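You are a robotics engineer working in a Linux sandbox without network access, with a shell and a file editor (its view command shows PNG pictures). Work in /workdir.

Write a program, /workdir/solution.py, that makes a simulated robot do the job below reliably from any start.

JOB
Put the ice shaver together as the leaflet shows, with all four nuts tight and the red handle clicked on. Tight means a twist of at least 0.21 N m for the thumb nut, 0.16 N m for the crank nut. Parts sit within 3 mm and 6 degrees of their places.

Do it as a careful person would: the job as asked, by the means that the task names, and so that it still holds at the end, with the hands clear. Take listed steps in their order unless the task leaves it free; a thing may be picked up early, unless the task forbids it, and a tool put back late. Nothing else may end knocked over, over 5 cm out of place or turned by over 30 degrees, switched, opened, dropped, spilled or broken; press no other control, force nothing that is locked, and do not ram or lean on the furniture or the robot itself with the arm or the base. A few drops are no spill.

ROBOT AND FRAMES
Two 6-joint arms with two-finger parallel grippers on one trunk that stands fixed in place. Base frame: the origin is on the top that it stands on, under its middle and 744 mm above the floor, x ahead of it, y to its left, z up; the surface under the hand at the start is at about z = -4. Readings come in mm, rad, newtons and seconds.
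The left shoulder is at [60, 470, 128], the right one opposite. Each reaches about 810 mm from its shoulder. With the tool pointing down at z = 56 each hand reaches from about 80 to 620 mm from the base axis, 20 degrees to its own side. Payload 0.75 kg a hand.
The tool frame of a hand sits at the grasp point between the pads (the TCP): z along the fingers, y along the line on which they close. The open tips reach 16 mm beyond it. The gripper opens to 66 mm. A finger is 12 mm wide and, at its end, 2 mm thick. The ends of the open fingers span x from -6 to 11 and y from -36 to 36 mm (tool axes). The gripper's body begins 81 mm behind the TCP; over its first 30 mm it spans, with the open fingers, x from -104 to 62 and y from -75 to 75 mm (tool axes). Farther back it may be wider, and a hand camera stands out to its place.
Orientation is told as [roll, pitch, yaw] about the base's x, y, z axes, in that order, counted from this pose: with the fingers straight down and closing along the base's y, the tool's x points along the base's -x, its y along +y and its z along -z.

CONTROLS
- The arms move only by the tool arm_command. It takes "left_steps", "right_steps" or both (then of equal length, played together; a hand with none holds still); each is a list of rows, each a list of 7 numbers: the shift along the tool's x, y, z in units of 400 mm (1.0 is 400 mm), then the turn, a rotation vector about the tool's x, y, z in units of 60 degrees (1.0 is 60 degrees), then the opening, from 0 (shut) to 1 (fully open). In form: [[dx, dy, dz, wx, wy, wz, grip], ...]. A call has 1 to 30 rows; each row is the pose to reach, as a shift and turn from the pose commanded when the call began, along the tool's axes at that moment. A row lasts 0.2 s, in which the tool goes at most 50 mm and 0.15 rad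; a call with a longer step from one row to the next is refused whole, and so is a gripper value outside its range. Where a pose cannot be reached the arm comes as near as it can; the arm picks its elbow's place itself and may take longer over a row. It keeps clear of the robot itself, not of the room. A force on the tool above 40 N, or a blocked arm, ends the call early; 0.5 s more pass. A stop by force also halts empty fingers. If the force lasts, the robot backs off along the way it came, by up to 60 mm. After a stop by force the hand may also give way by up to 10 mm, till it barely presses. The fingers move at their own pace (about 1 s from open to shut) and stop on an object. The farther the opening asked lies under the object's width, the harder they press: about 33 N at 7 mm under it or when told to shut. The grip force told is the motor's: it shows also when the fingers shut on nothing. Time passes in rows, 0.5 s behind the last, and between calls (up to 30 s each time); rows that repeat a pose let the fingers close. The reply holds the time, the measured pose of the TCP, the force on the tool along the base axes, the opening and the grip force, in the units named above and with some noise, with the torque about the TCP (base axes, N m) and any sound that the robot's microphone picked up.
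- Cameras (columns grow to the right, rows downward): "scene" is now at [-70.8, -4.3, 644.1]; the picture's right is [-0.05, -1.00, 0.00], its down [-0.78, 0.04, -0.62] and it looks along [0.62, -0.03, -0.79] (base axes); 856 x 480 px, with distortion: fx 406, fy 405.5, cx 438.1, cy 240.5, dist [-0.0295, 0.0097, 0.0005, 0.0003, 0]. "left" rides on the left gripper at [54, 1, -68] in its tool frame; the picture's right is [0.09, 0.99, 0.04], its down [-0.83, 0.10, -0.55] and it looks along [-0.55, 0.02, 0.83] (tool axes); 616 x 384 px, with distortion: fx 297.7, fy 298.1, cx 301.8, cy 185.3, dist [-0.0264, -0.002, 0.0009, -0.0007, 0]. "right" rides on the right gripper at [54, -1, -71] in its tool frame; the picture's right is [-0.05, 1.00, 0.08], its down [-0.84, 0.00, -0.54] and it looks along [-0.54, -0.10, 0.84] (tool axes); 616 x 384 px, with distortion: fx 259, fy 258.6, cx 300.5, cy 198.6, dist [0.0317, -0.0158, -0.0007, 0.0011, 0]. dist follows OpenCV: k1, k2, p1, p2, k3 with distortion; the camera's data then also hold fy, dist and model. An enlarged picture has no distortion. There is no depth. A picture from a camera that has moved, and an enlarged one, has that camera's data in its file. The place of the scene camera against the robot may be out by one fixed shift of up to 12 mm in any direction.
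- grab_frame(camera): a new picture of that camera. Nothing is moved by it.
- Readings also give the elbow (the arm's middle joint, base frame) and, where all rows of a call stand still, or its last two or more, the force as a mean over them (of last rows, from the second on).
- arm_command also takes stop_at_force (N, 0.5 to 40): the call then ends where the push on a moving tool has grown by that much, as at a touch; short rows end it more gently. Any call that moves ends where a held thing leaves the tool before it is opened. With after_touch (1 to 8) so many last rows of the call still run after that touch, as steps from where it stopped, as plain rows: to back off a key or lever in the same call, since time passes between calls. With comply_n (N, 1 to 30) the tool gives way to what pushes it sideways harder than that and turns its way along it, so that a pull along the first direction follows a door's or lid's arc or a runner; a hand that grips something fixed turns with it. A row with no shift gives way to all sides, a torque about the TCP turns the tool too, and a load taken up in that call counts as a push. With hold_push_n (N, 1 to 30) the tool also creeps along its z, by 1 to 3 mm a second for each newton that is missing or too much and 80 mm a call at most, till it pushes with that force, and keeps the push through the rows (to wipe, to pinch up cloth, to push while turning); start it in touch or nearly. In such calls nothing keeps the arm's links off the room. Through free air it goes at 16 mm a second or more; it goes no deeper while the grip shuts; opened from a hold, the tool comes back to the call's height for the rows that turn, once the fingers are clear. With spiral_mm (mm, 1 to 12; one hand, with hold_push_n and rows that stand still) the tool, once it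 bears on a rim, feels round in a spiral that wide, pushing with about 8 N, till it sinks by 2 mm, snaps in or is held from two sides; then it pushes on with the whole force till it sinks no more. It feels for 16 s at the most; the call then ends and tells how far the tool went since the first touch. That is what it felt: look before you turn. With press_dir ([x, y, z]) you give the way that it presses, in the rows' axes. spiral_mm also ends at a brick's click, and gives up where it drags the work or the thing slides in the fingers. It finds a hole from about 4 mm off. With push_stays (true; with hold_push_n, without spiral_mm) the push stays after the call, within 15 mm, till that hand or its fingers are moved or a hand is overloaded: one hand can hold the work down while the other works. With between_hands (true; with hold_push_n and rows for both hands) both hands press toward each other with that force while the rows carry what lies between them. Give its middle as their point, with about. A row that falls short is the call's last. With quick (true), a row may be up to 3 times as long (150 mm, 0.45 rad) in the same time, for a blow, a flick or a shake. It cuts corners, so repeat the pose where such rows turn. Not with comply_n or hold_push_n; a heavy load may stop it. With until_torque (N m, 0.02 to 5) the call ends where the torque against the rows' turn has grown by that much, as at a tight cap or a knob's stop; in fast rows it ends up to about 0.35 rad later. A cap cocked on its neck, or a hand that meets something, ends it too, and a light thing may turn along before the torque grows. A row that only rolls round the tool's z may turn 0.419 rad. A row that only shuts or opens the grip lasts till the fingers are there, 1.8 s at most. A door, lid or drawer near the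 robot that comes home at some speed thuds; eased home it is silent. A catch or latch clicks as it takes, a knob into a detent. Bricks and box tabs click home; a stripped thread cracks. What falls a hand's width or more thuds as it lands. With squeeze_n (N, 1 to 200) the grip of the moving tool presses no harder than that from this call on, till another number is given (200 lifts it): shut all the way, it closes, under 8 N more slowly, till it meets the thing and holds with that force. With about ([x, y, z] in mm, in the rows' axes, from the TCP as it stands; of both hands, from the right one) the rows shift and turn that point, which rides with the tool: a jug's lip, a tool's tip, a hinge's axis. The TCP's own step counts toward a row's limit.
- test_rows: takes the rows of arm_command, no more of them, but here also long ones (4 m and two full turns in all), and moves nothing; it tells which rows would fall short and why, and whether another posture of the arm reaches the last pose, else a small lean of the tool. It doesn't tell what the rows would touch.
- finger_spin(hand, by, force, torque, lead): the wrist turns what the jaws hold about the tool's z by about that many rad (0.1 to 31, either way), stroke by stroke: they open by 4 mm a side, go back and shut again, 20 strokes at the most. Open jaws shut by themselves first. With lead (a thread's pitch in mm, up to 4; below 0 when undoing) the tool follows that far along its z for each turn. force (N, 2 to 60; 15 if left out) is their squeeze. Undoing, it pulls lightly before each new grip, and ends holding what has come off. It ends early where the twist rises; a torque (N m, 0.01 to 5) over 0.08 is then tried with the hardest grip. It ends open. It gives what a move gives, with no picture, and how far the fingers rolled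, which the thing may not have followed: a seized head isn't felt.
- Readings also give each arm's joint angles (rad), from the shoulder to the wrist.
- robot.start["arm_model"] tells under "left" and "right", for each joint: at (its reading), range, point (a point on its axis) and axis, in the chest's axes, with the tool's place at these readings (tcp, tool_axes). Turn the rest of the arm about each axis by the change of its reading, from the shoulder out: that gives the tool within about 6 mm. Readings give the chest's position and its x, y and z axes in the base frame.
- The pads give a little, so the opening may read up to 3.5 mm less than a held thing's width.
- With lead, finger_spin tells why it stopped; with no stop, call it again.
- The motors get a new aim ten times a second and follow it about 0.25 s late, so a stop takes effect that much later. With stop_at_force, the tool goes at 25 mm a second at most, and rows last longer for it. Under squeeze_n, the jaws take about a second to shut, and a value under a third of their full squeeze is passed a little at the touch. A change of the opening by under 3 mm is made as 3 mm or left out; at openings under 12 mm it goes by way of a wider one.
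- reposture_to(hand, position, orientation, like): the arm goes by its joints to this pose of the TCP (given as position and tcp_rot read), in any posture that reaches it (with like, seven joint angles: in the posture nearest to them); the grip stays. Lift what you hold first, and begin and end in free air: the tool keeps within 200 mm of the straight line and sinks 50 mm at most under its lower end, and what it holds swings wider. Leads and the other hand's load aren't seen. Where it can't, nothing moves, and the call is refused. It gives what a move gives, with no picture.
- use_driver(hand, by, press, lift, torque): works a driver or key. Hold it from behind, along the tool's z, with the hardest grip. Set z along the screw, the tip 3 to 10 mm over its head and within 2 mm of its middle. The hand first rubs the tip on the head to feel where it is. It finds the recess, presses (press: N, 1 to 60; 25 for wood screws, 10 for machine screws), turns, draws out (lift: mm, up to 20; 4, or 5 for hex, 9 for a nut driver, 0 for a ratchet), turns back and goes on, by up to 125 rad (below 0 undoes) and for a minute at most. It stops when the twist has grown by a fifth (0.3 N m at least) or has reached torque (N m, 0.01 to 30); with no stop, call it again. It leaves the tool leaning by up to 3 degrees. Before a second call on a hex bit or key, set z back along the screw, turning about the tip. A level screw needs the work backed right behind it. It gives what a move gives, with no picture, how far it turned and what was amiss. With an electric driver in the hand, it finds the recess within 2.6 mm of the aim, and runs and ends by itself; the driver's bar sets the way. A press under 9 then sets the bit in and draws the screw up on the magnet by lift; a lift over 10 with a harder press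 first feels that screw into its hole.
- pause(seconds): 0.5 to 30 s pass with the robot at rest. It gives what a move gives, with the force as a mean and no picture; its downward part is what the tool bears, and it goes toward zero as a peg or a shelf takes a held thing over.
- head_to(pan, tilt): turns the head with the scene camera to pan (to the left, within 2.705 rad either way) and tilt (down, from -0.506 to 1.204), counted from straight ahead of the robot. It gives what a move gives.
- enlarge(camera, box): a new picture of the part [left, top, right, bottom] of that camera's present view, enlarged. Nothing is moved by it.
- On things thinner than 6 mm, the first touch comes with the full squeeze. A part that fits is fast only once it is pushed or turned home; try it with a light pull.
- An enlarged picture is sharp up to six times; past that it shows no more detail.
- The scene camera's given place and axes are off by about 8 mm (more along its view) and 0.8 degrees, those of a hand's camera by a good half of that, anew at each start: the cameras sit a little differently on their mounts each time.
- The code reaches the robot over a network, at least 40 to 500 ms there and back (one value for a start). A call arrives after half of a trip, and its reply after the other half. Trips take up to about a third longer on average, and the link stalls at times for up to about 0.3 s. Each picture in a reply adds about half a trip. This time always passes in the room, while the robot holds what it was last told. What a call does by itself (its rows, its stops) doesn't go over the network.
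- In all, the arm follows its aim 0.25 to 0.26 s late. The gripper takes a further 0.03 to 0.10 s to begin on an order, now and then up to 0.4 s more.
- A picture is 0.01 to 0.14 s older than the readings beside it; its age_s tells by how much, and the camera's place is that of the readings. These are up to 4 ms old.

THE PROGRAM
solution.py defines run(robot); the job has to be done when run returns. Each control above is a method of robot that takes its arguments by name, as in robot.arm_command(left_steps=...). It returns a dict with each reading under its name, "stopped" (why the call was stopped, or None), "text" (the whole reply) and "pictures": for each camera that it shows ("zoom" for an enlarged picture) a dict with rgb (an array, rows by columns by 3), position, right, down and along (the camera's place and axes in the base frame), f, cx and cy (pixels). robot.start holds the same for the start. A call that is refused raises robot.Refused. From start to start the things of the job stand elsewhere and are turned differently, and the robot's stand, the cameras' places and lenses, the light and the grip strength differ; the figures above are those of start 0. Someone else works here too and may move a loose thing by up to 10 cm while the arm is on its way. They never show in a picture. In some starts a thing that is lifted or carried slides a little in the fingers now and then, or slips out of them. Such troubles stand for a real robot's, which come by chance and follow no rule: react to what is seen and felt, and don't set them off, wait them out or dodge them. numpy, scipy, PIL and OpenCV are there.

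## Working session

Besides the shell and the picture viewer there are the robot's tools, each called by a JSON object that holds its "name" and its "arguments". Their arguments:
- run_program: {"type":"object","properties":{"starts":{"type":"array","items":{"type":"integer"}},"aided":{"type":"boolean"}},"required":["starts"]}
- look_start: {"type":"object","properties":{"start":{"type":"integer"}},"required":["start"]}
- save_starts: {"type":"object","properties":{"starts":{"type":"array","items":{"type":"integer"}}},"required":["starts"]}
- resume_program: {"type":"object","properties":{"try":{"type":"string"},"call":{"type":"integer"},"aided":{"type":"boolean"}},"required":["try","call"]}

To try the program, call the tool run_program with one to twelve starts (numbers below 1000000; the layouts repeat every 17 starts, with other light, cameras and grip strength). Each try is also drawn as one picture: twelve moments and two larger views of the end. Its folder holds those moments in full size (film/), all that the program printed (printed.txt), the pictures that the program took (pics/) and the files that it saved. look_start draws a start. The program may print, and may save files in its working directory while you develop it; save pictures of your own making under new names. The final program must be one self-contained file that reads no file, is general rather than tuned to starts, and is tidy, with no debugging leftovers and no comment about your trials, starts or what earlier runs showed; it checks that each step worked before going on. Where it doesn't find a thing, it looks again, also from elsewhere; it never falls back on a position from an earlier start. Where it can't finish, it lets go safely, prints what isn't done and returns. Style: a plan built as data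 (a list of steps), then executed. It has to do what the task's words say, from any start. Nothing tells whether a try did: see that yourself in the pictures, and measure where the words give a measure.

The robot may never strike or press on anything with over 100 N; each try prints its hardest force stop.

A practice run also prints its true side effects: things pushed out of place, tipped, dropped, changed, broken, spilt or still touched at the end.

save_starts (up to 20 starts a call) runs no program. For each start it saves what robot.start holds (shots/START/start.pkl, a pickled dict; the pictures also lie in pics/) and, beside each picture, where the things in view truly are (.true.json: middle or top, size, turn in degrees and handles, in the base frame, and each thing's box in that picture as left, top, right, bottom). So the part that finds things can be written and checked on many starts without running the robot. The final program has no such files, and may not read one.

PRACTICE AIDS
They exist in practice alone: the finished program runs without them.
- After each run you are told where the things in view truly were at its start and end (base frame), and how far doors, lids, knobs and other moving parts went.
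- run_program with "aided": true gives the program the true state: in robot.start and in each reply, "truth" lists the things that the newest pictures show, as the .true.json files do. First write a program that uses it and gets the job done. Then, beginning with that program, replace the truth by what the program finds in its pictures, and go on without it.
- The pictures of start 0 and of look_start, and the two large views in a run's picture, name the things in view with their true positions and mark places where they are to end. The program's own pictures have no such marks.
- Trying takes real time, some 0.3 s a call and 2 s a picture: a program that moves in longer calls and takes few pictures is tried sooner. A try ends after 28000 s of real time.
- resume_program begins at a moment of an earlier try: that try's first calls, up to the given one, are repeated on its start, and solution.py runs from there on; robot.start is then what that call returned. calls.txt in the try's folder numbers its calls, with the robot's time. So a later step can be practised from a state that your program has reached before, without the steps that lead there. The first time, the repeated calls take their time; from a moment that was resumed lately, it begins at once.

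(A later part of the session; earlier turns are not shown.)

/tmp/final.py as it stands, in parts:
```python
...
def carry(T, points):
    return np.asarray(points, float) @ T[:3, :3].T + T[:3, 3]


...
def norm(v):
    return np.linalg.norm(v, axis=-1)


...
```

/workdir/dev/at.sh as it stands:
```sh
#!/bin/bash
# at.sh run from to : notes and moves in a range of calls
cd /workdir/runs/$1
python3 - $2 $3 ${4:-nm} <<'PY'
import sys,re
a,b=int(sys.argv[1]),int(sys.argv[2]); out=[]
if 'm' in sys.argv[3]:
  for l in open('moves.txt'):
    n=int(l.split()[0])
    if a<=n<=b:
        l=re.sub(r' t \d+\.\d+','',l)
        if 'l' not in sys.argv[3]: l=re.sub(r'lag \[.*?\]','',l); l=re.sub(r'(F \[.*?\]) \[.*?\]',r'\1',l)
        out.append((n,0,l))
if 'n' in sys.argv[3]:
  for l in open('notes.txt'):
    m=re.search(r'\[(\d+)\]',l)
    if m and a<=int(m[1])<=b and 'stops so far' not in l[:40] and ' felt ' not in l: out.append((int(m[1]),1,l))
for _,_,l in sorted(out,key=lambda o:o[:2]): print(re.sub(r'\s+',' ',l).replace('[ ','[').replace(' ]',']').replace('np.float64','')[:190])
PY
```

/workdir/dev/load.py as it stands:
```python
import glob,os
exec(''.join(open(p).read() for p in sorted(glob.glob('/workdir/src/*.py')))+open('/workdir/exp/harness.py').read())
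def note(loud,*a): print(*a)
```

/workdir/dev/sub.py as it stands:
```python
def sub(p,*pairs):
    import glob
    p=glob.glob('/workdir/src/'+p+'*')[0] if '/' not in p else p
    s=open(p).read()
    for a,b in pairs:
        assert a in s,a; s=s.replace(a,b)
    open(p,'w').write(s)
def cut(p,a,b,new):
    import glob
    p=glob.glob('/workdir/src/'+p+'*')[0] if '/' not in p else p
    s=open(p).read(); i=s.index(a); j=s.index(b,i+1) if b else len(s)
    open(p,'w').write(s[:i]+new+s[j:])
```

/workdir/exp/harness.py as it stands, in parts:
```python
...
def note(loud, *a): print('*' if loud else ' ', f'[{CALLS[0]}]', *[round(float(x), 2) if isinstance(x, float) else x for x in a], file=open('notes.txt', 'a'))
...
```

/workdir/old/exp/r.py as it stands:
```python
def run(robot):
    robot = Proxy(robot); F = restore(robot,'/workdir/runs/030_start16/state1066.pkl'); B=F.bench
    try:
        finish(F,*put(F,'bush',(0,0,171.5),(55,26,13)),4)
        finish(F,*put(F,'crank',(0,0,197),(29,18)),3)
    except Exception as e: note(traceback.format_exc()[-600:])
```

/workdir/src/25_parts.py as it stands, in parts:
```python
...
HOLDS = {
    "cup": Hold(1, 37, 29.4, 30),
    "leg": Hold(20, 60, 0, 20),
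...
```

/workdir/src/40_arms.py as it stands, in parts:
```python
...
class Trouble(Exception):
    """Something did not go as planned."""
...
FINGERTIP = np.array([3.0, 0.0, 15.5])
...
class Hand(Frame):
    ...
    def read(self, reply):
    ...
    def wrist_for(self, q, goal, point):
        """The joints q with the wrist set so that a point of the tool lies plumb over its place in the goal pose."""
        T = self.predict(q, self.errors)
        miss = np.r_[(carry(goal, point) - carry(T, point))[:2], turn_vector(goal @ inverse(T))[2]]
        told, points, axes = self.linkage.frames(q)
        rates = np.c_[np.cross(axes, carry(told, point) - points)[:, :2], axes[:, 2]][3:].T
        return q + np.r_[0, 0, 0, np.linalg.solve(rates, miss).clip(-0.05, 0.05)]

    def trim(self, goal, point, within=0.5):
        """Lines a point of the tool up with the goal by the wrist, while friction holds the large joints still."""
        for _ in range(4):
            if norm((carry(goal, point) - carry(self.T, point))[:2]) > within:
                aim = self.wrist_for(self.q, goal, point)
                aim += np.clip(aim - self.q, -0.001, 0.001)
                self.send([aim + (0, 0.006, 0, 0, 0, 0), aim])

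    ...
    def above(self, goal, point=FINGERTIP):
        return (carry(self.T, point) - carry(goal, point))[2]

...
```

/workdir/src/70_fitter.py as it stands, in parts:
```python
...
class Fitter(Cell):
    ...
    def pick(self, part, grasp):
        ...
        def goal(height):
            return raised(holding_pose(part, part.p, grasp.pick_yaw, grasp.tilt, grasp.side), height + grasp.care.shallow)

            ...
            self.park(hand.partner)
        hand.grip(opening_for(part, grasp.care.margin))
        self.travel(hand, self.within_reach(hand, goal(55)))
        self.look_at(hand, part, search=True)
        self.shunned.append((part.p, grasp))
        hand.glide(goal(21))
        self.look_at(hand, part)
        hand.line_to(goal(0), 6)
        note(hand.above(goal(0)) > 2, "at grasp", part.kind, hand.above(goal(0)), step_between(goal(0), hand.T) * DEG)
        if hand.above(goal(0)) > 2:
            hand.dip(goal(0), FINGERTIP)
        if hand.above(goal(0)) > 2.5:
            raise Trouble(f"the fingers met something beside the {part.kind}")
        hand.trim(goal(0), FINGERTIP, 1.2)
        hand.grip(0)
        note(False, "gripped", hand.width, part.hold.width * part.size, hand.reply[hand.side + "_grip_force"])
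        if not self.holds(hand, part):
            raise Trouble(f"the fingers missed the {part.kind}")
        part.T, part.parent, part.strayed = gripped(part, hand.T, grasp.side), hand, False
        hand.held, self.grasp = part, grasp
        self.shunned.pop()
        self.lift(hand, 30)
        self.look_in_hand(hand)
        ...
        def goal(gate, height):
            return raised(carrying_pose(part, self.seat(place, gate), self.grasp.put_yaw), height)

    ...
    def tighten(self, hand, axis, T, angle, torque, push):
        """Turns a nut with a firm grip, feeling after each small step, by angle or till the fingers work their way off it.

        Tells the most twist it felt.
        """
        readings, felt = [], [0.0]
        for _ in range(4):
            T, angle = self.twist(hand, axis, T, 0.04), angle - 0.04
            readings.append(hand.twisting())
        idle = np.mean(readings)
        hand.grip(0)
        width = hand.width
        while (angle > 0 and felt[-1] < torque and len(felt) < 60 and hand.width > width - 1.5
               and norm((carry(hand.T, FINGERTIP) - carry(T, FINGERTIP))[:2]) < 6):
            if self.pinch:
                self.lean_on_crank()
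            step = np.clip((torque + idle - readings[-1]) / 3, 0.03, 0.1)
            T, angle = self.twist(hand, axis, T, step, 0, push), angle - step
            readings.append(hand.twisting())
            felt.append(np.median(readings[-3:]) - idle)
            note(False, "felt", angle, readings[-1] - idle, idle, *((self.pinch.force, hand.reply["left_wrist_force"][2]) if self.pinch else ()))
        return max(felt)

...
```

```bash
cd /workdir; python3 - <<'E'
exec(open('/workdir/dev/sub.py').read())
sub('70',('''        while (angle > 0 and felt[-1] < torque and len(felt) < 60 and hand.width > width - 1.5
               and norm((carry(hand.T, FINGERTIP) - carry(T, FINGERTIP))[:2]) < 6):
''','''        while angle > 0 and felt[-1] < torque and len(felt) < 60 and hand.width > width - 1.5:
'''))
E
for r in runs/056_start{104,105,108,109,111,113,114,2,107,112,115}; do grep TROUBLE $r/notes.txt | grep -v "tighten the crank" | sed "s|^|${r:14} |" | cut -c1-170; done; dev/at.sh 056_start115 62 73 nm | grep -v "search\|  fit" | cut -c1-150;  dev/at.sh 056_start115 92 101 nm | grep -v "search\| fit" | cut -c1-150; grep "gripped" runs/056_start115/notes.txt | head -5; grep -B6 "missed the deck" runs/056_start112/notes.txt | cut -c1-150; for r in runs/05[36]_start*; do grep "gripped" $r/notes.txt | awk '$4<1.2{printf "%s ",$3}'; done
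```

```text
104 * [609] TROUBLE put thumb nut 2 onto its rod 'the thumb nut is not where it was') ['mount', 'fetch', 'pick', 'look_at'] None
105 * [401] TROUBLE put thumb nut 1 onto its rod 'the thumb nut is not where it was') ['mount', 'fetch', 'pick', 'look_at'] None
108 * [1442] TROUBLE put the crank nut onto the shaft 'the crank nut is not where it was') ['mount', 'fetch', 'pick', 'look_at'] None
107 * [323] TROUBLE put the deck onto the legs 'the deck is not where it was') ['mount', 'fetch', 'pick', 'look_at'] None
112 * [325] TROUBLE put the deck onto the legs 'the fingers missed the deck') ['mount', 'fetch', 'pick'] None
112 * [844] TROUBLE put thumb nut 3 onto its rod 'the head is not where it was') ['mount', 'inspect', 'adjust', 'expect_near'] None
115 * [73] TROUBLE put the cup into the base 'the fingers missed the cup') ['mount', 'fetch', 'pick'] None
115 * [101] TROUBLE put the cup into the base 'the fingers missed the cup') ['mount', 'fetch', 'pick'] None
62 right 1 tip [299.5 -450.2 247.7] q [0.12 -0.23 1.65 -0.05 1.75 0.07] F [4.4 1.8 2.7] 13.2 grip 
64 right 27 tip [266.9 111.6 248.] q [1.26 0.85 0.33 -0.03 1.45 -0.09] F [-1. -2.3 -0.6] 13.2 follow 
65 right 9 tip [277.4 138.1 87.9] q [1.26 0.91 0.77 -0.02 0.97 -0.11] F [-0.9 0.8 3.1] 13.2 follow 
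 [67] seen cup [0.62 0.44] 
68 right 4 tip [279.7 137.6 53.3] q [1.26 0.93 0.84 -0.02 0.88 -0.11] F [-0.1 1.1 4.4] 13.2 follow 
 [70] seen cup [0.63 0.] 
71 right 4 tip [280.1 136.7 31.6] q [1.26 0.95 0.88 -0.02 0.81 -0.11] F [1.5 2.6 2.2] 13.2 follow 
 [71] at grasp cup -2.44 [1.93 -2.22 1.69 0.21 0.17 -0.02] 
72 right 2 tip [278.2 137.9 30.8] q [1.26 0.95 0.89 -0.01 0.8 -0.12] F [0.4 3.5 -0.7] 13.2 trim 
73 right 1 tip [278.5 137.7 30.7] q [1.26 0.95 0.89 -0.01 0.81 -0.12] F [-1.6 -3.6 0.] 4.8 grip 
 [73] gripped 4.8 0.97 27.2 
 [73] === STATE trouble t 126.0 cpu 46 MB 267 
* [73] TROUBLE put the cup into the base 'the fingers missed the cup') ['mount', 'fetch', 'pick'] None 
92 right 25 tip [289.8 46.5 251.8] q [1.36 0.82 0.37 -0.52 1.69 0.95] F [-3.2 -14.3 -6.7] 13.7 follow 
93 right 10 tip [313. 100.6 89.6] q [1.34 1.03 0.54 -0.53 1.35 1.1] F [-4.3 -15. -2.7] 13.7 follow 
 [95] seen cup [0.65 0.53] 
96 right 4 tip [312.8 99.8 53.7] q [1.34 1.04 0.64 -0.53 1.26 1.14] F [-1.1 0.3 3.2] 13.7 follow 
 [98] seen cup [0.63 0.5] 
99 right 4 tip [313.6 98.6 33.6] q [1.34 1.05 0.69 -0.55 1.2 1.17] F [0.4 1.6 3.1] 13.7 follow 
 [99] at grasp cup -0.35 [0.25 -1.22 0.26 -0.03 -0. -0.06] 
100 right 2 tip [313. 99.7 30.6] q [1.34 1.05 0.69 -0.54 1.19 1.17] F [1.7 7.9 -0.4] 13.7 trim 
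101 right 1 tip [313.6 98.4 30.6] q [1.34 1.06 0.69 -0.55 1.2 1.18] F [-1.9 -7. 0.2] 4.6 grip 
 [101] gripped 4.6 0.97 26.7 
 [101] === STATE trouble t 162.5 cpu 50 MB 294 
* [101] TROUBLE put the cup into the base 'the fingers missed the cup') ['mount', 'fetch', 'pick'] None 
  [73] gripped 4.8 0.97 27.2
  [101] gripped 4.6 0.97 26.7
  [129] gripped 4.3 0.97 27.1
  [181] gripped 17.5 19.32 27.2
  [206] gripped 17.5 19.32 27.2
  [316] search deck [0.84 0.79 0.79 0.79] [-0.4  -0.49 -0.03 -0.    0.    0.01]
  [316] seen deck [0.65 0.71]
  [319] seen deck [0.65 0.73]
  [320] at grasp deck -0.34 [-0.63 -0.6   1.    0.14 -0.16  0.08]
  [325] gripped 0.0 4.12 25.1
  [325] === STATE trouble t 395.6 cpu 77 MB 264
* [325] TROUBLE put the deck onto the legs 'the fingers missed the deck') ['mount', 'fetch', 'pick'] None
5.6 5.6 5.3 2.4 5.8 5.4 5.9 3.8 3.6 3.0 2.7 3.8 3.0 2.7 3.6 3.2 4.8 4.6 4.3 3.7 3.8 
```

```bash
cd /workdir; sed -i 's/"cup": Hold(1, 37/"cup": Hold(3, 37/' src/25_parts.py; dev/at.sh 056_start112 312 326 ml | cut -c1-170;  dev/at.sh 056_start115 1684 1703 ml | cut -c1-170; cat /tmp/sv.txt | tail -n +11; tail -n +20 /tmp/fc.txt
```

```text
312 right 1 tip [245.6 -143.5 125.7] q [1.04 0.32 1.51 -0. 1.37 -0.01] lag [1. -15. -3. 2. 2. 0.] F [-0.2 -0.5 -4.] [0.05 0.02 -0.04] 15.8 follow 
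313 right 14 tip [404.1 147.9 128.1] q [1.03 1.12 0.34 0.11 1.03 -0.17] lag [-4. -7. 35. -1. -25. -3.] F [-10.1 -16. -3.] [0.09 0.04 -0.1] 15.8 follow 
314 right 4 tip [406.6 149.2 63.9] q [1.03 1.13 0.53 0.12 0.82 -0.19] lag [-3. 17. 7. 2. 0. -6.] F [0.6 1.6 4.] [-0.15 0.08 -0.05] 15.8 follow 
317 right 4 tip [406.2 149.6 29.3] q [1.03 1.16 0.58 0.13 0.74 -0.21] lag [-3. 14. 10. 5. 1. -10.] F [1.4 2.5 2.2] [-0.13 0.07 -0.07] 15.8 follow 
320 right 4 tip [406.6 150.1 8.8] q [1.03 1.19 0.6 0.14 0.69 -0.22] lag [-4. 11. 17. 6. -3. -10.] F [1.1 3. 3.1] [-0.11 0.1 -0.06] 15.8 follow 
321 right 2 tip [405.7 151.1 13.3] q [1.03 1.19 0.58 0.15 0.72 -0.22] lag [0. -4. 26. -3. -22. 1.] F [-8.7 -14.4 0.4] [0.1 -0.02 -0.07] 15.8 trim 
322 right 2 tip [404.9 150.6 16.1] q [1.03 1.19 0.56 0.15 0.75 -0.22] lag [0. 1. 12. -8. -11. 10.] F [-7.5 -12.8 -0.1] [0.12 -0.02 -0.01] 15.8 trim 
323 right 2 tip [404.9 150.8 18.7] q [1.03 1.19 0.55 0.14 0.76 -0.21] lag [-1. -1. 13. -5. -9. -2.] F [-1.8 -2.3 1.3] [-0.15 0.12 -0.06] 15.8 trim 
324 right 2 tip [406. 150.4 22.7] q [1.03 1.19 0.53 0.13 0.78 -0.21] lag [0. -1. 17. -2. -14. 4.] F [-7.8 -14.8 -0.7] [0.09 -0.05 0.04] 15.8 trim 
325 right 1 tip [405.5 152. 25.6] q [1.03 1.19 0.53 0.14 0.78 -0.21] lag [-0. 1. 20. -7. -12. 4.] F [-2.3 -4.5 0.8] [0.11 -0.05 -0.08] 0.0 grip 
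326 right 1 tip [406.4 152.1 27.9] q [1.03 1.19 0.52 0.13 0.79 -0.21] lag [0. -0. 11. 3. -10. 2.] F [-7.4 -11.5 0.2] [0.08 -0.04 0.03] 0.0 ease 
1684 right 1 tip [371.1 -57.9 212.1] q [1. 0.77 0.52 -0.15 1.84 1.12] lag [-1. 0. 6. 2. -5. -2.] F [-0.1 -0.2 0.8] [-0.14 0. -0.15] 25.4 ease 
1685 right 1 tip [370.5 -57.7 211.9] q [1. 0.76 0.52 -0.15 1.83 1.12] lag [-1. 3. -1. -1. -1. -1.] F [-0.8 -1. -1.7] [-0.01 -0.04 -0.11] 35.5 grip 
1686 right 20 tip [370.9 -57.2 208.7] q [0.94 0.77 0.52 0.04 1.83 -1.2] lag [-8. 3. 12. 1. -10. -7.] F [-7.4 -9.6 -4.7] [-0.09 -0.01 -0.13] 35.5 follow 
1690 right 2 tip [372.3 -59.7 211.5] q [0.94 0.77 0.51 0.02 1.85 -1.19] lag [1. -4. 19. -0. -15. 3.] F [-4.4 -5.8 -2.5] [-0.03 0.04 0.08] 35.5 trim 
1691 right 1 tip [373.3 -58.8 210.2] q [0.94 0.77 0.51 0.02 1.84 -1.19] lag [0. -2. 12. 2. -4. 4.] F [8.5 10.1 9.9] [-0.1 0.15 0.13] 25.9 grip 
1693 right 22 tip [371.3 -57.8 209.9] q [1. 0.77 0.52 -0.15 1.83 1.12] lag [-0. 20. 21. -0. -10. 11.] F [-4.8 -7.5 4.3] [0.08 0.05 0.17] 25.9 follow 
1694 right 1 tip [371.1 -57.8 210.1] q [1. 0.77 0.52 -0.15 1.84 1.12] lag [-1. -2. 10. 2. -9. 0.] F [-7.9 -12.9 -10.2] [0.09 -0.25 -0.03] 25.9 ease 
1695 right 1 tip [371.9 -58.3 210.1] q [1. 0.77 0.52 -0.15 1.84 1.12] lag [-1. -2. 9. 6. -9. -1.] F [-5.2 -10. -5.5] [0.12 -0.04 -0.09] 34.8 grip 
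1696 right 20 tip [370.7 -56.9 208.5] q [0.94 0.77 0.53 0.04 1.82 -1.2] lag [-9. 8. 3. 4. -2. -10.] F [-4.9 -6. -3.5] [-0.11 0.01 -0.09] 34.8 follow 
1700 right 2 tip [373.6 -60. 209.5] q [0.94 0.77 0.52 0.02 1.84 -1.2] lag [1. -5. 16. 3. -11. 3.] F [-1.4 -3.8 -1.5] [-0.06 0.1 0.06] 34.8 trim 
1701 right 2 tip [373.3 -60.3 214.9] q [0.94 0.77 0.5 0.02 1.85 -1.2] lag [-0. -1. 19. 8. -14. 1.] F [-10. -12.9 -6.8] [0.05 -0.12 0.05] 34.8 trim 
1702 right 2 tip [372.8 -59.2 217.3] q [0.94 0.77 0.49 0.02 1.86 -1.2] lag [0. -3. 13. 2. -9. 3.] F [-2.3 -4.6 -2.1] [-0.14 0.04 0.09] 34.8 trim 
1703 right 1 tip [372.2 -58.9 218.7] q [0.94 0.77 0.49 0.02 1.86 -1.19] lag [0. 0. 0. 0. 0. 0.] F [3.1 3.3 2.5] [-0.04 -0.05 -0.02] 0.0 grip 
056_start104 17 0.995 47 [('handle', 0.54), ('thumb nut', 0.56), ('thumb nut', 0.58)]
055_start8 17 0.966 40 [('leg', 0.53), ('handle', 0.55), ('chamber', 0.58)]
19 bush 90 [('bush', 90, 0), ('chamber', 90, 250)] [] 50 s 301
```

```bash
cd /workdir; python3 - <<'E'
exec(open('/workdir/dev/sub.py').read())
sub('40',('''        for _ in range(4):
            if norm((carry(goal, point) - carry(self.T, point))[:2]) > within:
                aim = self.wrist_for(self.q, goal, point)
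                aim += np.clip(aim - self.q, -0.001, 0.001)
''','''        large = self.q[:3]
        for _ in range(4):
            if norm((carry(goal, point) - carry(self.T, point))[:2]) > within:
                q = self.wrist_for(self.q, goal, point)
                aim = np.r_[large, (q + np.clip(q - self.q, -0.001, 0.001))[3:]]
'''))
sub('70',('''        note(hand.above(goal(0)) > 2, "at grasp"''','''        hand.trim(goal(0), FINGERTIP, 1.2)
        note(hand.above(goal(0)) > 2, "at grasp"'''),
('''            raise Trouble(f"the fingers met something beside the {part.kind}")
        hand.trim(goal(0), FINGERTIP, 1.2)
''','''            raise Trouble(f"the fingers met something beside the {part.kind}")
'''))
E
sleep 480; cat /tmp/sv.txt | tail -n +13; tail -n +21 /tmp/fc.txt; grep -n "CASES *=" -A8 dev/fall.py | cut -c1-400
```

```text
055_start7 17 1.079 46 [('handle', 0.58), ('pusher', 0.58), ('cup', 0.59)]
055_start6 17 0.963 48 [('leg', 0.54), ('handle', 0.54), ('chamber', 0.56)]
055_start4 17 0.944 38 [('handle', 0.55), ('chamber', 0.57), ('pusher', 0.58)]
055_start3 17 1.101 44 [('leg', 0.51), ('pusher', 0.55), ('handle', 0.55)]
055_start1 17 1.073 40 [('leg', 0.5), ('thumb nut', 0.54), ('handle', 0.56)]
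055_start0 17 0.964 47 [('leg', 0.44), ('handle', 0.55), ('pusher', 0.55)]
053_start9 17 0.952 35 [('handle', 0.48), ('cup', 0.57), ('crank nut', 0.59)]
053_start5 17 0.956 29 [('pusher', 0.56), ('handle', 0.56), ('cup', 0.59)]
053_start11 17 1.047 36 [('leg', 0.5), ('thumb nut', 0.57), ('handle', 0.57)]
053_start10 17 0.925 34 [('handle', 0.54), ('pusher', 0.56), ('chamber', 0.61)]
052_start18 17 1.078 38 [('leg', 0.5), ('handle', 0.58), ('thumb nut', 0.6)]
049_start15 17 1.031 42 [('handle', 0.45), ('pusher', 0.54), ('chamber', 0.58)]
049_start13 17 0.966 30 [('handle', 0.57), ('pusher', 0.57), ('chamber', 0.58)]
20 handle 80 [('bush', 90, 343), ('chamber', 90, 524), ('handle', 75, 32)] [] 60 s 301
21 head 21 [] ['head'] 26 s 301
22 leg 90 [('leg', 90, 1)] ['head'] 36 s 301
23 pusher 97 [('pusher', 98, 4)] [] 15 s 301
24 crank nut 170 [('crank nut', 171, 0)] [] 26 s 301
25 leg 103 [('leg', 78, 6)] [] 10 s 301
26 thumb nut 180 [('leg', 78, 254), ('thumb nut', 180, 2)] [] 31 s 301
27 thumb nut 90 [('leg', 78, 337), ('thumb nut', 90, 2)] [] 32 s 301
28 thumb nut 180 [] ['thumb nut'] 23 s 301
29 crank 0 [('crank', 0, 5)] ['thumb nut'] 39 s 301
30 thumb nut 90 [('thumb nut', 90, 9)] [] 23 s 301
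31 bush 68 [('bush', 68, 2)] [] 10 s 301
32 crank nut 90 [('crank nut', 90, 7)] [] 26 s 301
33 thumb nut 167 [('thumb nut', 165, 13)] [] 23 s 301
11:CASES=[(0,230,'leg',324,330,87),(1,92,'leg',321,309,90),(2,95,'bush',298,-256,180),(2,208,'bush',110,184,90),(2,253,'bush',154,98,90),(2,317,'chamber',389,-350,90),(2,392,'pusher',369,-582,102),(2,438,'pusher',129,-77,102),
12-(3,93,'handle',290,-480,80),(3,138,'handle',120,-180,80),(3,218,'crank nut',269,210,90),(3,262,'crank nut',160,104,180),(3,292,'leg',400,400,90),(4,92,'pusher',338,-432,102),(4,194,'thumb nut',295,435,5),(4,242,'cup',102,180,180),
13-(6,95,'thumb nut',465,219,90),(6,265,'handle',339,-460,80),(7,113,'chamber',288,63,90),(7,238,'bush',423,-146,90),(7,394,'handle',285,-460,80),(8,94,'head',418,-215,21),(8,301,'leg',335,224,90),(9,168,'pusher',387,-394,97),
14-(10,134,'crank nut',225,-364,170),(11,89,'leg',409,341,103),(11,190,'thumb nut',270,136,180),(11,234,'thumb nut',119,181,90),(0,95,'thumb nut',267,147,180),(0,304,'crank',309,-248,0),(100,148,'thumb nut',135,-174,90),(102,253,'bush',104,-163,68),(103,93,'crank nut',265,204,90),(100,102,'thumb nut',333,447,167)]
15-def case(c):
16-    k,call,kind,x,y,lean=c; run=f'{"055" if k>99 else "053"}_start{k%100}'; k%=100; G=groups(run); call=min(G,key=lambda n:abs(n-call))
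17-    S=sorted(int(p.split('state')[-1][:-4]) for p in glob.glob(f'/workdir/runs/{run}/state*.pkl'))
18-    F=restore(None,f'/workdir/runs/{run}/state{max(s for s in S if s<call)}.pkl'); B=F.bench
19-    for h in F.hands: h.held=None; h.moved_to(h.linkage.forward(h.joints_for(pose(h.linkage.shoulder*(1,.95,1)+(240,0,140),DOWN))))
```

```bash
cd /workdir && ls src dev exp && wc -l src/* && cat dev/build.sh && cat exp/harness.py && cat exp/r.py
```

```text
dev:
a.jpg
a.png
an1.py
an2.py
an3.py
at.sh
b.jpg
b.png
bodies.pkl
build.sh
c.png
cal.py
cal16.pkl
cal3.pkl
cal5.pkl
dry.py
dryfall.py
ends.py
fall.py
falls.sh
fc.py
fd.py
felt.py
final.py
fing.py
fp.py
last.sh
leaf.py
load.py
m0.png
m1.png
mont.py
nut.py
ov.py
post.py
reach.py
rel.py
screws.py
stiff.py
sub.py
sv.py
sv2.py
t.py
tools.py
top.py
total.py
track.py
tray.py
turns.py
x0.py

exp:
drop.py
harness.py
probe.py
r.py
survey_log.py
thread.py

src:
10_geometry.py
20_shapes.py
25_parts.py
30_vision.py
40_arms.py
50_bench.py
60_cell.py
70_fitter.py
80_plan.py
   103 src/10_geometry.py
   135 src/20_shapes.py
   149 src/25_parts.py
   280 src/30_vision.py
   352 src/40_arms.py
   281 src/50_bench.py
   285 src/60_cell.py
   697 src/70_fitter.py
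    75 src/80_plan.py
  2357 total
#!/bin/bash
# build.sh [extra files]: solution.py from src plus development additions
cd /workdir; cat src/*.py "$@" > solution.py; python3 -c "compile(open('/workdir/solution.py').read(),'s','exec')"
import resource, pickle, time, os, traceback
np.set_printoptions(legacy='1.25', precision=2, suppress=True, linewidth=220)
DEG = np.array([1, 1, 1, 57.3, 57.3, 57.3])
CALLS = [0]
def note(loud, *a): print('*' if loud else ' ', f'[{CALLS[0]}]', *[round(float(x), 2) if isinstance(x, float) else x for x in a], file=open('notes.txt', 'a'))
_fit, LAST = fit, [None]
def fit(*a):
    r = _fit(*a); LAST[0] = [(id(w), t.u, t.match) for (w, b), t in r.items()]; return r
def shown(views, loose):
    ims = []
    for v in views:
        im = np.asarray(v.picture['rgb']).clip(0, 255).astype(np.uint8); k = 500 / im.shape[0]; im = cv2.resize(im, None, fx=k, fy=k)
        for w, us, ms in LAST[0]:
            if w == id(v):
                for u, m in zip(us, ms):
                    cv2.circle(im, tuple(np.rint(((u + .5) * k - .5) * 8).astype(int).tolist()), 7, (0, 255, 0) if m > .3 else (255, 0, 255), -1, cv2.LINE_AA, 3)
        ims.append(im)
    cv2.imwrite(f'o{CALLS[0]:04d}.jpg', np.hstack(ims)[..., ::-1], [cv2.IMWRITE_JPEG_QUALITY, 75])
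    big = [l for l in loose if np.abs(step_between(l.mean, l.frame.T) * DEG).max() > 2]
    if big: note(True, '  fit', ' '.join(f"{getattr(l.frame, 'side', getattr(l.frame, 'kind', 'pinch'))}{(step_between(l.mean, l.frame.T) * DEG).round(1)}" for l in big))
class Proxy:
    def __init__(s, robot): s.robot = robot; s.start = robot.start; s.Refused = robot.Refused; s.truth = None
    def __getattr__(s, name):
        def call(**k):
            CALLS[0] += 1
            r = getattr(s.robot, name)(**k)
            if r.get('truth'): s.truth = r['truth']; print(CALLS[0], [(t['name'][-9:], *t['centre'][:2], t['yaw'], t['tilt'], t['foot_top_z']) for t in s.truth], file=open('truth.txt', 'a'))
            text = r.get('text', '')
            lines = [l for l in text.split('\n') if l and not l.startswith(('left_', 'right_', 'chest', 'head', 't:')) and 'joints allow' not in l and 'stops so far' not in l]
            if name in ('grab_frame', 'enlarge'): lines = [l for l in lines if 'sound' in l or 'heard' in l]
            if lines: note(True, '!!', name, lines)
            return r
        return call
def keep(job, name):
    for v in job.bench.first_pictures:
        if 'jpg' not in v: v['jpg'] = cv2.imencode('.jpg', np.asarray(v['rgb'], np.uint8))[1].tobytes()
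    class P(pickle.Pickler):
        def persistent_id(s, o):
            if isinstance(o, Proxy): return ('robot', '')
            if isinstance(o, type) and globals().get(o.__name__) is o: return ('class', o.__name__)
            if isinstance(o, Shape):
                for k, v in SHAPES.items():
                    if v is o: return ('shape', k)
            if isinstance(o, Looks): return ('looks', [k for k, v in LOOKS.items() if v is o][0])
            if isinstance(o, Place): return ('place', (o.kind, o.at))
            if isinstance(o, np.ndarray) and o.size > 100000: return ('none', '')
    P(open(f'state{CALLS[0]}.pkl', 'wb')).dump(job); note(False, '=== STATE', name, 't', max(h.reply['t'] for h in job.hands), 'cpu', round(time.process_time()), 'MB', resource.getrusage(0).ru_maxrss // 1000)
def restore(robot, path):
    class U(pickle.Unpickler):
        def persistent_load(s, p): return {'robot': lambda: robot, 'none': lambda: None, 'class': lambda: globals()[p[1]], 'shape': lambda: SHAPES[p[1]], 'looks': lambda: LOOKS[p[1]],
            'place': lambda: [t.arguments[0] for t in PLAN if t.arguments and t.arguments[0][:2] == p[1]][0]}[p[0]]()
    CALLS[0] = int(path.split('state')[-1][:-4])
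    F = U(open(path, 'rb')).load()
    if hasattr(F.bench, 'first_views'):
        F.bench.first_pictures = [dict(jpg=v.jpg, rgb=None, f=v.f[0], fy=v.f[1], cx=v.centre[0], cy=v.centre[1]) for v in F.bench.first_views]; del F.bench.first_views
    F.right.partner, F.left.partner = F.left, F.right
    if not hasattr(F.bench, 'homes'): F.bench.note_homes()
    for v in getattr(F.bench, 'first_pictures', []):
        if v['rgb'] is None: v['rgb'] = cv2.imdecode(np.frombuffer(v['jpg'], np.uint8), 1)
    return F

_send = Hand.send
def send(s, aims, **o):
    q0, a0 = s.q, s.aim
    try: _send(s, aims, **o)
    finally: print(CALLS[0], s.side, len(aims), 'tip', carry(s.T, FINGERTIP).round(1), 'q', s.q, 'lag', ((s.aim - s.q) * 1000).round(0), 'F', s.force, s.torque, s.width, 't', s.reply['t'], traceback.extract_stack()[-2].name, file=open('moves.txt', 'a'))
Hand.send = send
def tr(robot,*names): return [(t['name'][-6:], *t['centre'][:2], t['yaw'], t['tilt'], t['foot_top_z']) for t in robot.truth or [] if any(n in t['name'] for n in names)]
def rel(hand):
    if not hand.robot.truth: return ''
    hand.view(); t={x['name']:x for x in hand.robot.truth}
    g=lambda n,k: t[n][k] if n in t else np.nan
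    return ((g('crank nut','yaw')-g('spiked pusher','yaw')+180)%360-180, g('spiked pusher','yaw'), g('crank arm','yaw'), [g(n,'tilt') for n in ('spiked pusher','crank arm','ice chamber')])
_run = run
def run(robot):
    try: _run(Proxy(robot))
    except Exception: note(True, 'CRASH', traceback.format_exc()[-600:])
def resume(robot, path, first, last=None, recover=False, fix=None):
    robot = Proxy(robot); F = restore(robot, '/workdir/runs/' + path)
    names = [s.name for s in PLAN]; at = lambda w: next(i for i, n in enumerate(names) if w in n)
    try:
        if fix: fix(F)
        if recover: F.recover(False)
        for step in PLAN[at(first):at(last) + 1 if last else None]:
            if not attempt(F, step): break
    except Exception: note(True, 'CRASH', traceback.format_exc()[-600:])
    return F
def probe(self, hand, axis, T, angle, torque, push):
    def log(tag):
        r = rel(hand); note(False, 'probe', tag, round(np.degrees(facing(hand.T))), hand.twisting(), r[0], r[1])
    idle = []
    for s in range(4):
        T = self.twist(hand, axis, T, 0.04); idle.append(hand.twisting())
    hand.grip(0); angle -= 0.16; n = 0
    while n < 2:
        if angle < 0.8: return False
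        T = self.twist(hand, axis, T, 0.1); angle -= 0.1
        n = n + 1 if hand.twisting() - np.mean(idle) > 0.1 else 0
    note(False, 'probe idle', np.mean(idle))
    for rep in range(2):
        T = self.twist(hand, axis, T, -0.5); log('back')
        for k in range(16):
            T = self.twist(hand, axis, T, 0.045); log('do')
    raise RuntimeError('end')
def run(robot):
    F = resume(robot, '049_start14/state561.pkl', 'grating disc', 'pusher into')
    try:
        attempt(F, Step('nut', Fitter.mount, (CRANK_NUT,)))
        hand, pusher = F.left, F.bench.fitted('pusher')
        F.park(F.right); hand.grip(40); F.watcher = None
        way = pusher.p - hand.linkage.shoulder; yaw = np.arctan2(way[1], way[0])
        goal = lambda back: tool_pose(pusher.to_world((0, 0, 72)), yaw + 0.5, 1.4) @ pose((0, 0, 8 - back))
        F.travel(hand, goal(50)); F.localise(hand); hand.line_to(goal(22), 6); F.localise(hand); hand.line_to(goal(0), 6); hand.grip(0)
        note(False, 'probe pinch', hand.width); F.watcher = hand
        keep(F, 'shaft')
        Fitter.tighten = probe
        F.screw(CRANK_NUT, 0.3, 0, 0.7)
    except Exception: note(True, 'CRASH', traceback.format_exc()[-400:])
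```

```bash
cd /workdir && cat dev/dry.py && cat dev/final.py
```

```text
exec(open('/workdir/dev/tools.py').read())
import json,traceback
DEG=np.ones(6); LOG=[]
def note(loud,*a): LOG.append(a)
shown=keep=tr=rel=lambda *a: None
class R: Refused=KeyError
def world(i,seed=0,jitter=0):
    rng=np.random.default_rng(seed*100+i)
    R.start=pickle.load(open(f'shots/{i}/start.pkl','rb')); F=Fitter(R); B=F.bench
    T=json.load(open(f'shots/{i}/pics/000_scene.true.json'))['things']; s=B.size=T[0]['size'][2]/117.3; B.table=T[0]['foot_top_z'][0]
    B.parts=[Part(*true_pose(t,s),s) for t in T if t['name'] in NAMES]; B.base=B.parts[0]
    g=lambda k:[p for p in B.parts if p.kind==k]
    nut=min(g('thumb nut')+g('crank nut'),key=lambda p:p.p[1]); c=g('crank')[0]
    B.parts.append(Part('handle',upright(nut.p+c.T[:3,0]*60*s+(8,0,0)),s))
    shift=np.r_[rng.uniform(-1,1,2)*jitter,0]
    for p in B.parts: p.T[:3,3]+=shift
    for name,side,k in (('left tray',1,'leg'),('right tray',-1,'crank')):
        P=np.array([p.p for p in B.parts if side*(p.p[1]-B.base.p[1])>0]); m=(P.min(0)+P.max(0))/2; B.trays.append(Body(SHAPES[name],upright((*m[:2],B.table)),s))
    if i<12:
        w=pickle.load(open(f'runs/008_start{i}/log.pkl','rb'))['wide']
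    else: w=R.start['pictures']['scene']
    B.head.T=pose(shift)@camera_pose(w); v=View(w,B.head); B.head.wide=lambda: v
    fit([(v,B.parts,B.parts)],[Loose(B.head,[10]*3+[.02]*3)],(8,5,3,2,1.2)); LOG.clear(); B.find_trays([]); B.note_homes(); F.trays=[(l[1].round(2),l[2][:2].round()) for l in LOG]
    for h in F.hands:
        if seed: h.errors[:6]=rng.uniform(-.06,.06,6)*(1,.3,.3,1,1,1); h.errors[18:21]=rng.normal(0,6,3)
        h.T=h.predict(h.q,h.errors); h.F=F
    F.stat=dict(calls=0,elbow=0,room=(99,'')); return F
def send(h,aims,**o):
    F=h.F; F.stat['calls']+=1
    for q in aims:
        if h.side=='right': F.stat['elbow']=max(F.stat['elbow'],round(-h.linkage.upper*np.sin(q[1])*np.sin(q[0])))
    F.stat['lim']=min(F.stat.get('lim',9),round(min(min(*(q-Linkage.LOW),*(Linkage.HIGH-q)) for q in aims),2))
    if CHECK and len(aims)>1:
        for q in aims[::-2]:
            c=F.clearance(h,gripper_points(h.width),h.predict(q,h.errors),[p for p in F.bench.parts if F.kinds and p.kind in F.kinds and norm(p.middle-h.predict(q,h.errors)[:3,3])<75])
            F.stat['room']=min(F.stat['room'],(round(c,1),F.step[:22]+' '+h.side+' '+'/'.join(f.name for f in traceback.extract_stack()[-6:-3])))
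    h.aim=aims[-1]; h.moved_to(h.linkage.forward(h.aim))
    for f,s in zip(h.fingers,(1,-1)): f.T=pose((0,s*h.width/2,0))
CHECK=True
Hand.send=send; Hand.follow=send
def grip(h,o,squeeze=0):
    h.opening=min(o,OPEN); h.width=h.opening or (50.5 if h.F.pinch and h is h.F.left else HOLDS[h.F.kinds[0]].width)*h.F.bench.size; h.snaps+=1
Hand.grip=grip; Hand.trim=lambda *a: None; Hand.dip=lambda h,g,p: h.send([h.joints_for(g)]); Hand.press=lambda h,g,p,f: setattr(h,'force',UP*40)
Fitter.localise=lambda *a: True; Fitter.look_at=Fitter.look_in_hand=Fitter.find_camera=lambda *a,**k: None; Fitter.holds=lambda *a: True
Bench.survey=Bench.rescale=Bench.review=lambda *a: None; Bench.is_bare=lambda *a: True; Fitter.tighten=lambda *a: True
Fitter.find_crank=lambda F,h: F.bench.fitted('crank')
def inspect(F,h,place,part):
    if part.kind=='bush' and 'press' in F.step: part.T=inverse(F.bench.base.T)@F.seat(place)
    return part.p[2]-F.seat(place)[2,3]
Fitter.inspect=inspect
_pick=Fitter.pick
def pick(F,part,g): F.out.append(f"{part.kind[:2] if ' ' not in part.kind else part.kind[0]+'n'}:{g.hand.side[0].upper()}{g.tilt*57.3:.0f}"); _pick(F,part,g)
Fitter.pick=pick
def dry(F):
    F.out=[]
    for st in PLAN[:-1]:
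        F.step=st.name; F.kinds=[st.arguments[0].kind] if st.arguments else []
        if 'click' in st.name or 'en the crank' in st.name: F.kinds+=['handle','crank']
        LOG.clear()
        try: st.action(F,*st.arguments)
        except Trouble as t:
            F.out.append(f"<<{st.name}: {t} {[f.name for f in traceback.extract_tb(t.__traceback__)][2:]}>>"); F.pinch=None
            for h in F.hands: h.held=None; h.send([h.joints_for(pose(h.linkage.shoulder+(240,0,140),DOWN))])
            F.watcher=None
            if st.action is Fitter.mount and st.arguments[0] not in F.mounted:
                pl=st.arguments[0]; p=sorted([p for p in F.bench.parts if p.kind==pl.kind and p.parent is not F.bench.base],key=lambda p:p.parent is None)[0]; p.parent=None; p.T=F.seat(pl); p.attach(F.bench.base); F.mounted[pl]=p
        F.out+=['s%.0f/%.0f'%(a[1][0],a[1][1]-a[1][2]) for a in LOG if a[0]=='stroke']
if __name__=='__main__' and sys.argv[0].endswith('dry.py'):
    seed,jit=int(sys.argv[1]),float(sys.argv[2])
    for i in map(int,sys.argv[3:]):
        t=time.time(); F=world(i,seed,jit); dry(F); print(i,*(F.out if not seed else [o for o in F.out if '<<' in o]),*F.stat.values(),*([np.r_[t[0].max(),t[1]] for t in F.trays] if seed==1 else []),flush=True)
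import ast,glob,re,sys,collections
src=''.join(open(p).read() for p in sorted(glob.glob('/workdir/src/*.py')))
src='\n'.join(l for l in src.split('\n') if not re.match(r'\s*(note|shown|keep)\(',l))
src=re.sub(r'\n+(# -{20,})',r'\n\n\n\1',src).replace('import Rotation\n\n\n','import Rotation\n\n').rstrip('\n')+'\n'
tree=ast.parse(src); out=sys.argv[1] if len(sys.argv)>1 else '/tmp/final.py'; open(out,'w').write(src)
words=collections.Counter(re.findall(r'\w+',re.sub(r'""".*?"""|#[^\n]*','',src,flags=re.S)))
for n in ast.walk(tree):
    if isinstance(n,(ast.FunctionDef,ast.ClassDef)) and words[n.name]<2: print('unused def',n.name)
    if isinstance(n,ast.alias) and words[(n.asname or n.name)]<2: print('unused import',n.name)
    if isinstance(n,ast.FunctionDef):
        names=[x for x in ast.walk(n) if isinstance(x,ast.Name)]; loads={x.id for x in names if isinstance(x.ctx,ast.Load)}
        for v in ({x.id for x in names}|{a.arg for a in n.args.args})-loads-{'_'}: print('unused local',n.name,v)
loads={x.attr for x in ast.walk(tree) if isinstance(x,ast.Attribute) and isinstance(x.ctx,ast.Load)}|{x.id for x in ast.walk(tree) if isinstance(x,ast.Name) and isinstance(x.ctx,ast.Load)}
for x in ast.walk(tree):
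    k=x.attr if isinstance(x,ast.Attribute) else x.id if isinstance(x,ast.Name) else x.name if isinstance(x,ast.FunctionDef) else None
    if k and k not in loads and k!='_': print('never read',k)
g={}; exec(src,g); import builtins
for f in ast.walk(tree):
    pass
bound={x.id for x in ast.walk(tree) if isinstance(x,ast.Name) and not isinstance(x.ctx,ast.Load)}|{a.arg for a in ast.walk(tree) if isinstance(a,ast.arg)}|{x.name for x in ast.walk(tree) if isinstance(x,(ast.FunctionDef,ast.ExceptHandler))}
print('undefined',{x.id for x in ast.walk(tree) if isinstance(x,ast.Name)}-bound-set(g)-set(dir(builtins)))
L=src.split('\n'); print(len(L),'lines; long:',[(i+1,len(l)) for i,l in enumerate(L) if len(l)>125])
```

```bash
cd /workdir && python3 dev/final.py && (timeout 500 python3 dev/dry.py 0 0 0 7 > /tmp/d1.txt 2>&1 & timeout 500 python3 dev/dry.py 2 8 16 3 > /tmp/d2.txt 2>&1; wait; cat /tmp/d1.txt /tmp/d2.txt)
```

```text
unused local within_reach self
unused local find_camera self
unused local holds self
unused local work_down self
unused local twist self
undefined set()
2327 lines; long: []
0 cu:R0 le:L0 le:R20 le:L10 le:L0 le:R0 de:L20 tn:L30 s6/149 tn:L10 s6/149 tn:R0 s0/286 di:R10 ch:R30 pu:R20 he:R20 bu:R20 cr:R20 cn:L30 ha:R20 s12/126 488 31 (np.float64(2.0), 'put the crank nut onto left fetch/pick/pick') 0.08
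7 cu:R0 le:L0 le:R20 le:L0 le:R10 le:L0 le:R0 de:R40 tn:L0 tn:R10 s0/286 tn:L20 s0/286 tn:L0 tn:R0 s0/286 di:R0 ch:R10 pu:R20 he:R10 bu:R20 cr:R20 cn:R10 ha:R10 s0/286 484 34 (np.float64(3.9), 'tighten thumb nut 1 right <module>/dry') 0.08
16 478 29 (np.float64(3.5), 'tighten thumb nut 2 right <module>/dry') 0.09
3 518 27 (np.float64(-1.3), 'tighten the crank nut right <module>/dry/screw_crank_nut') 0.03
```

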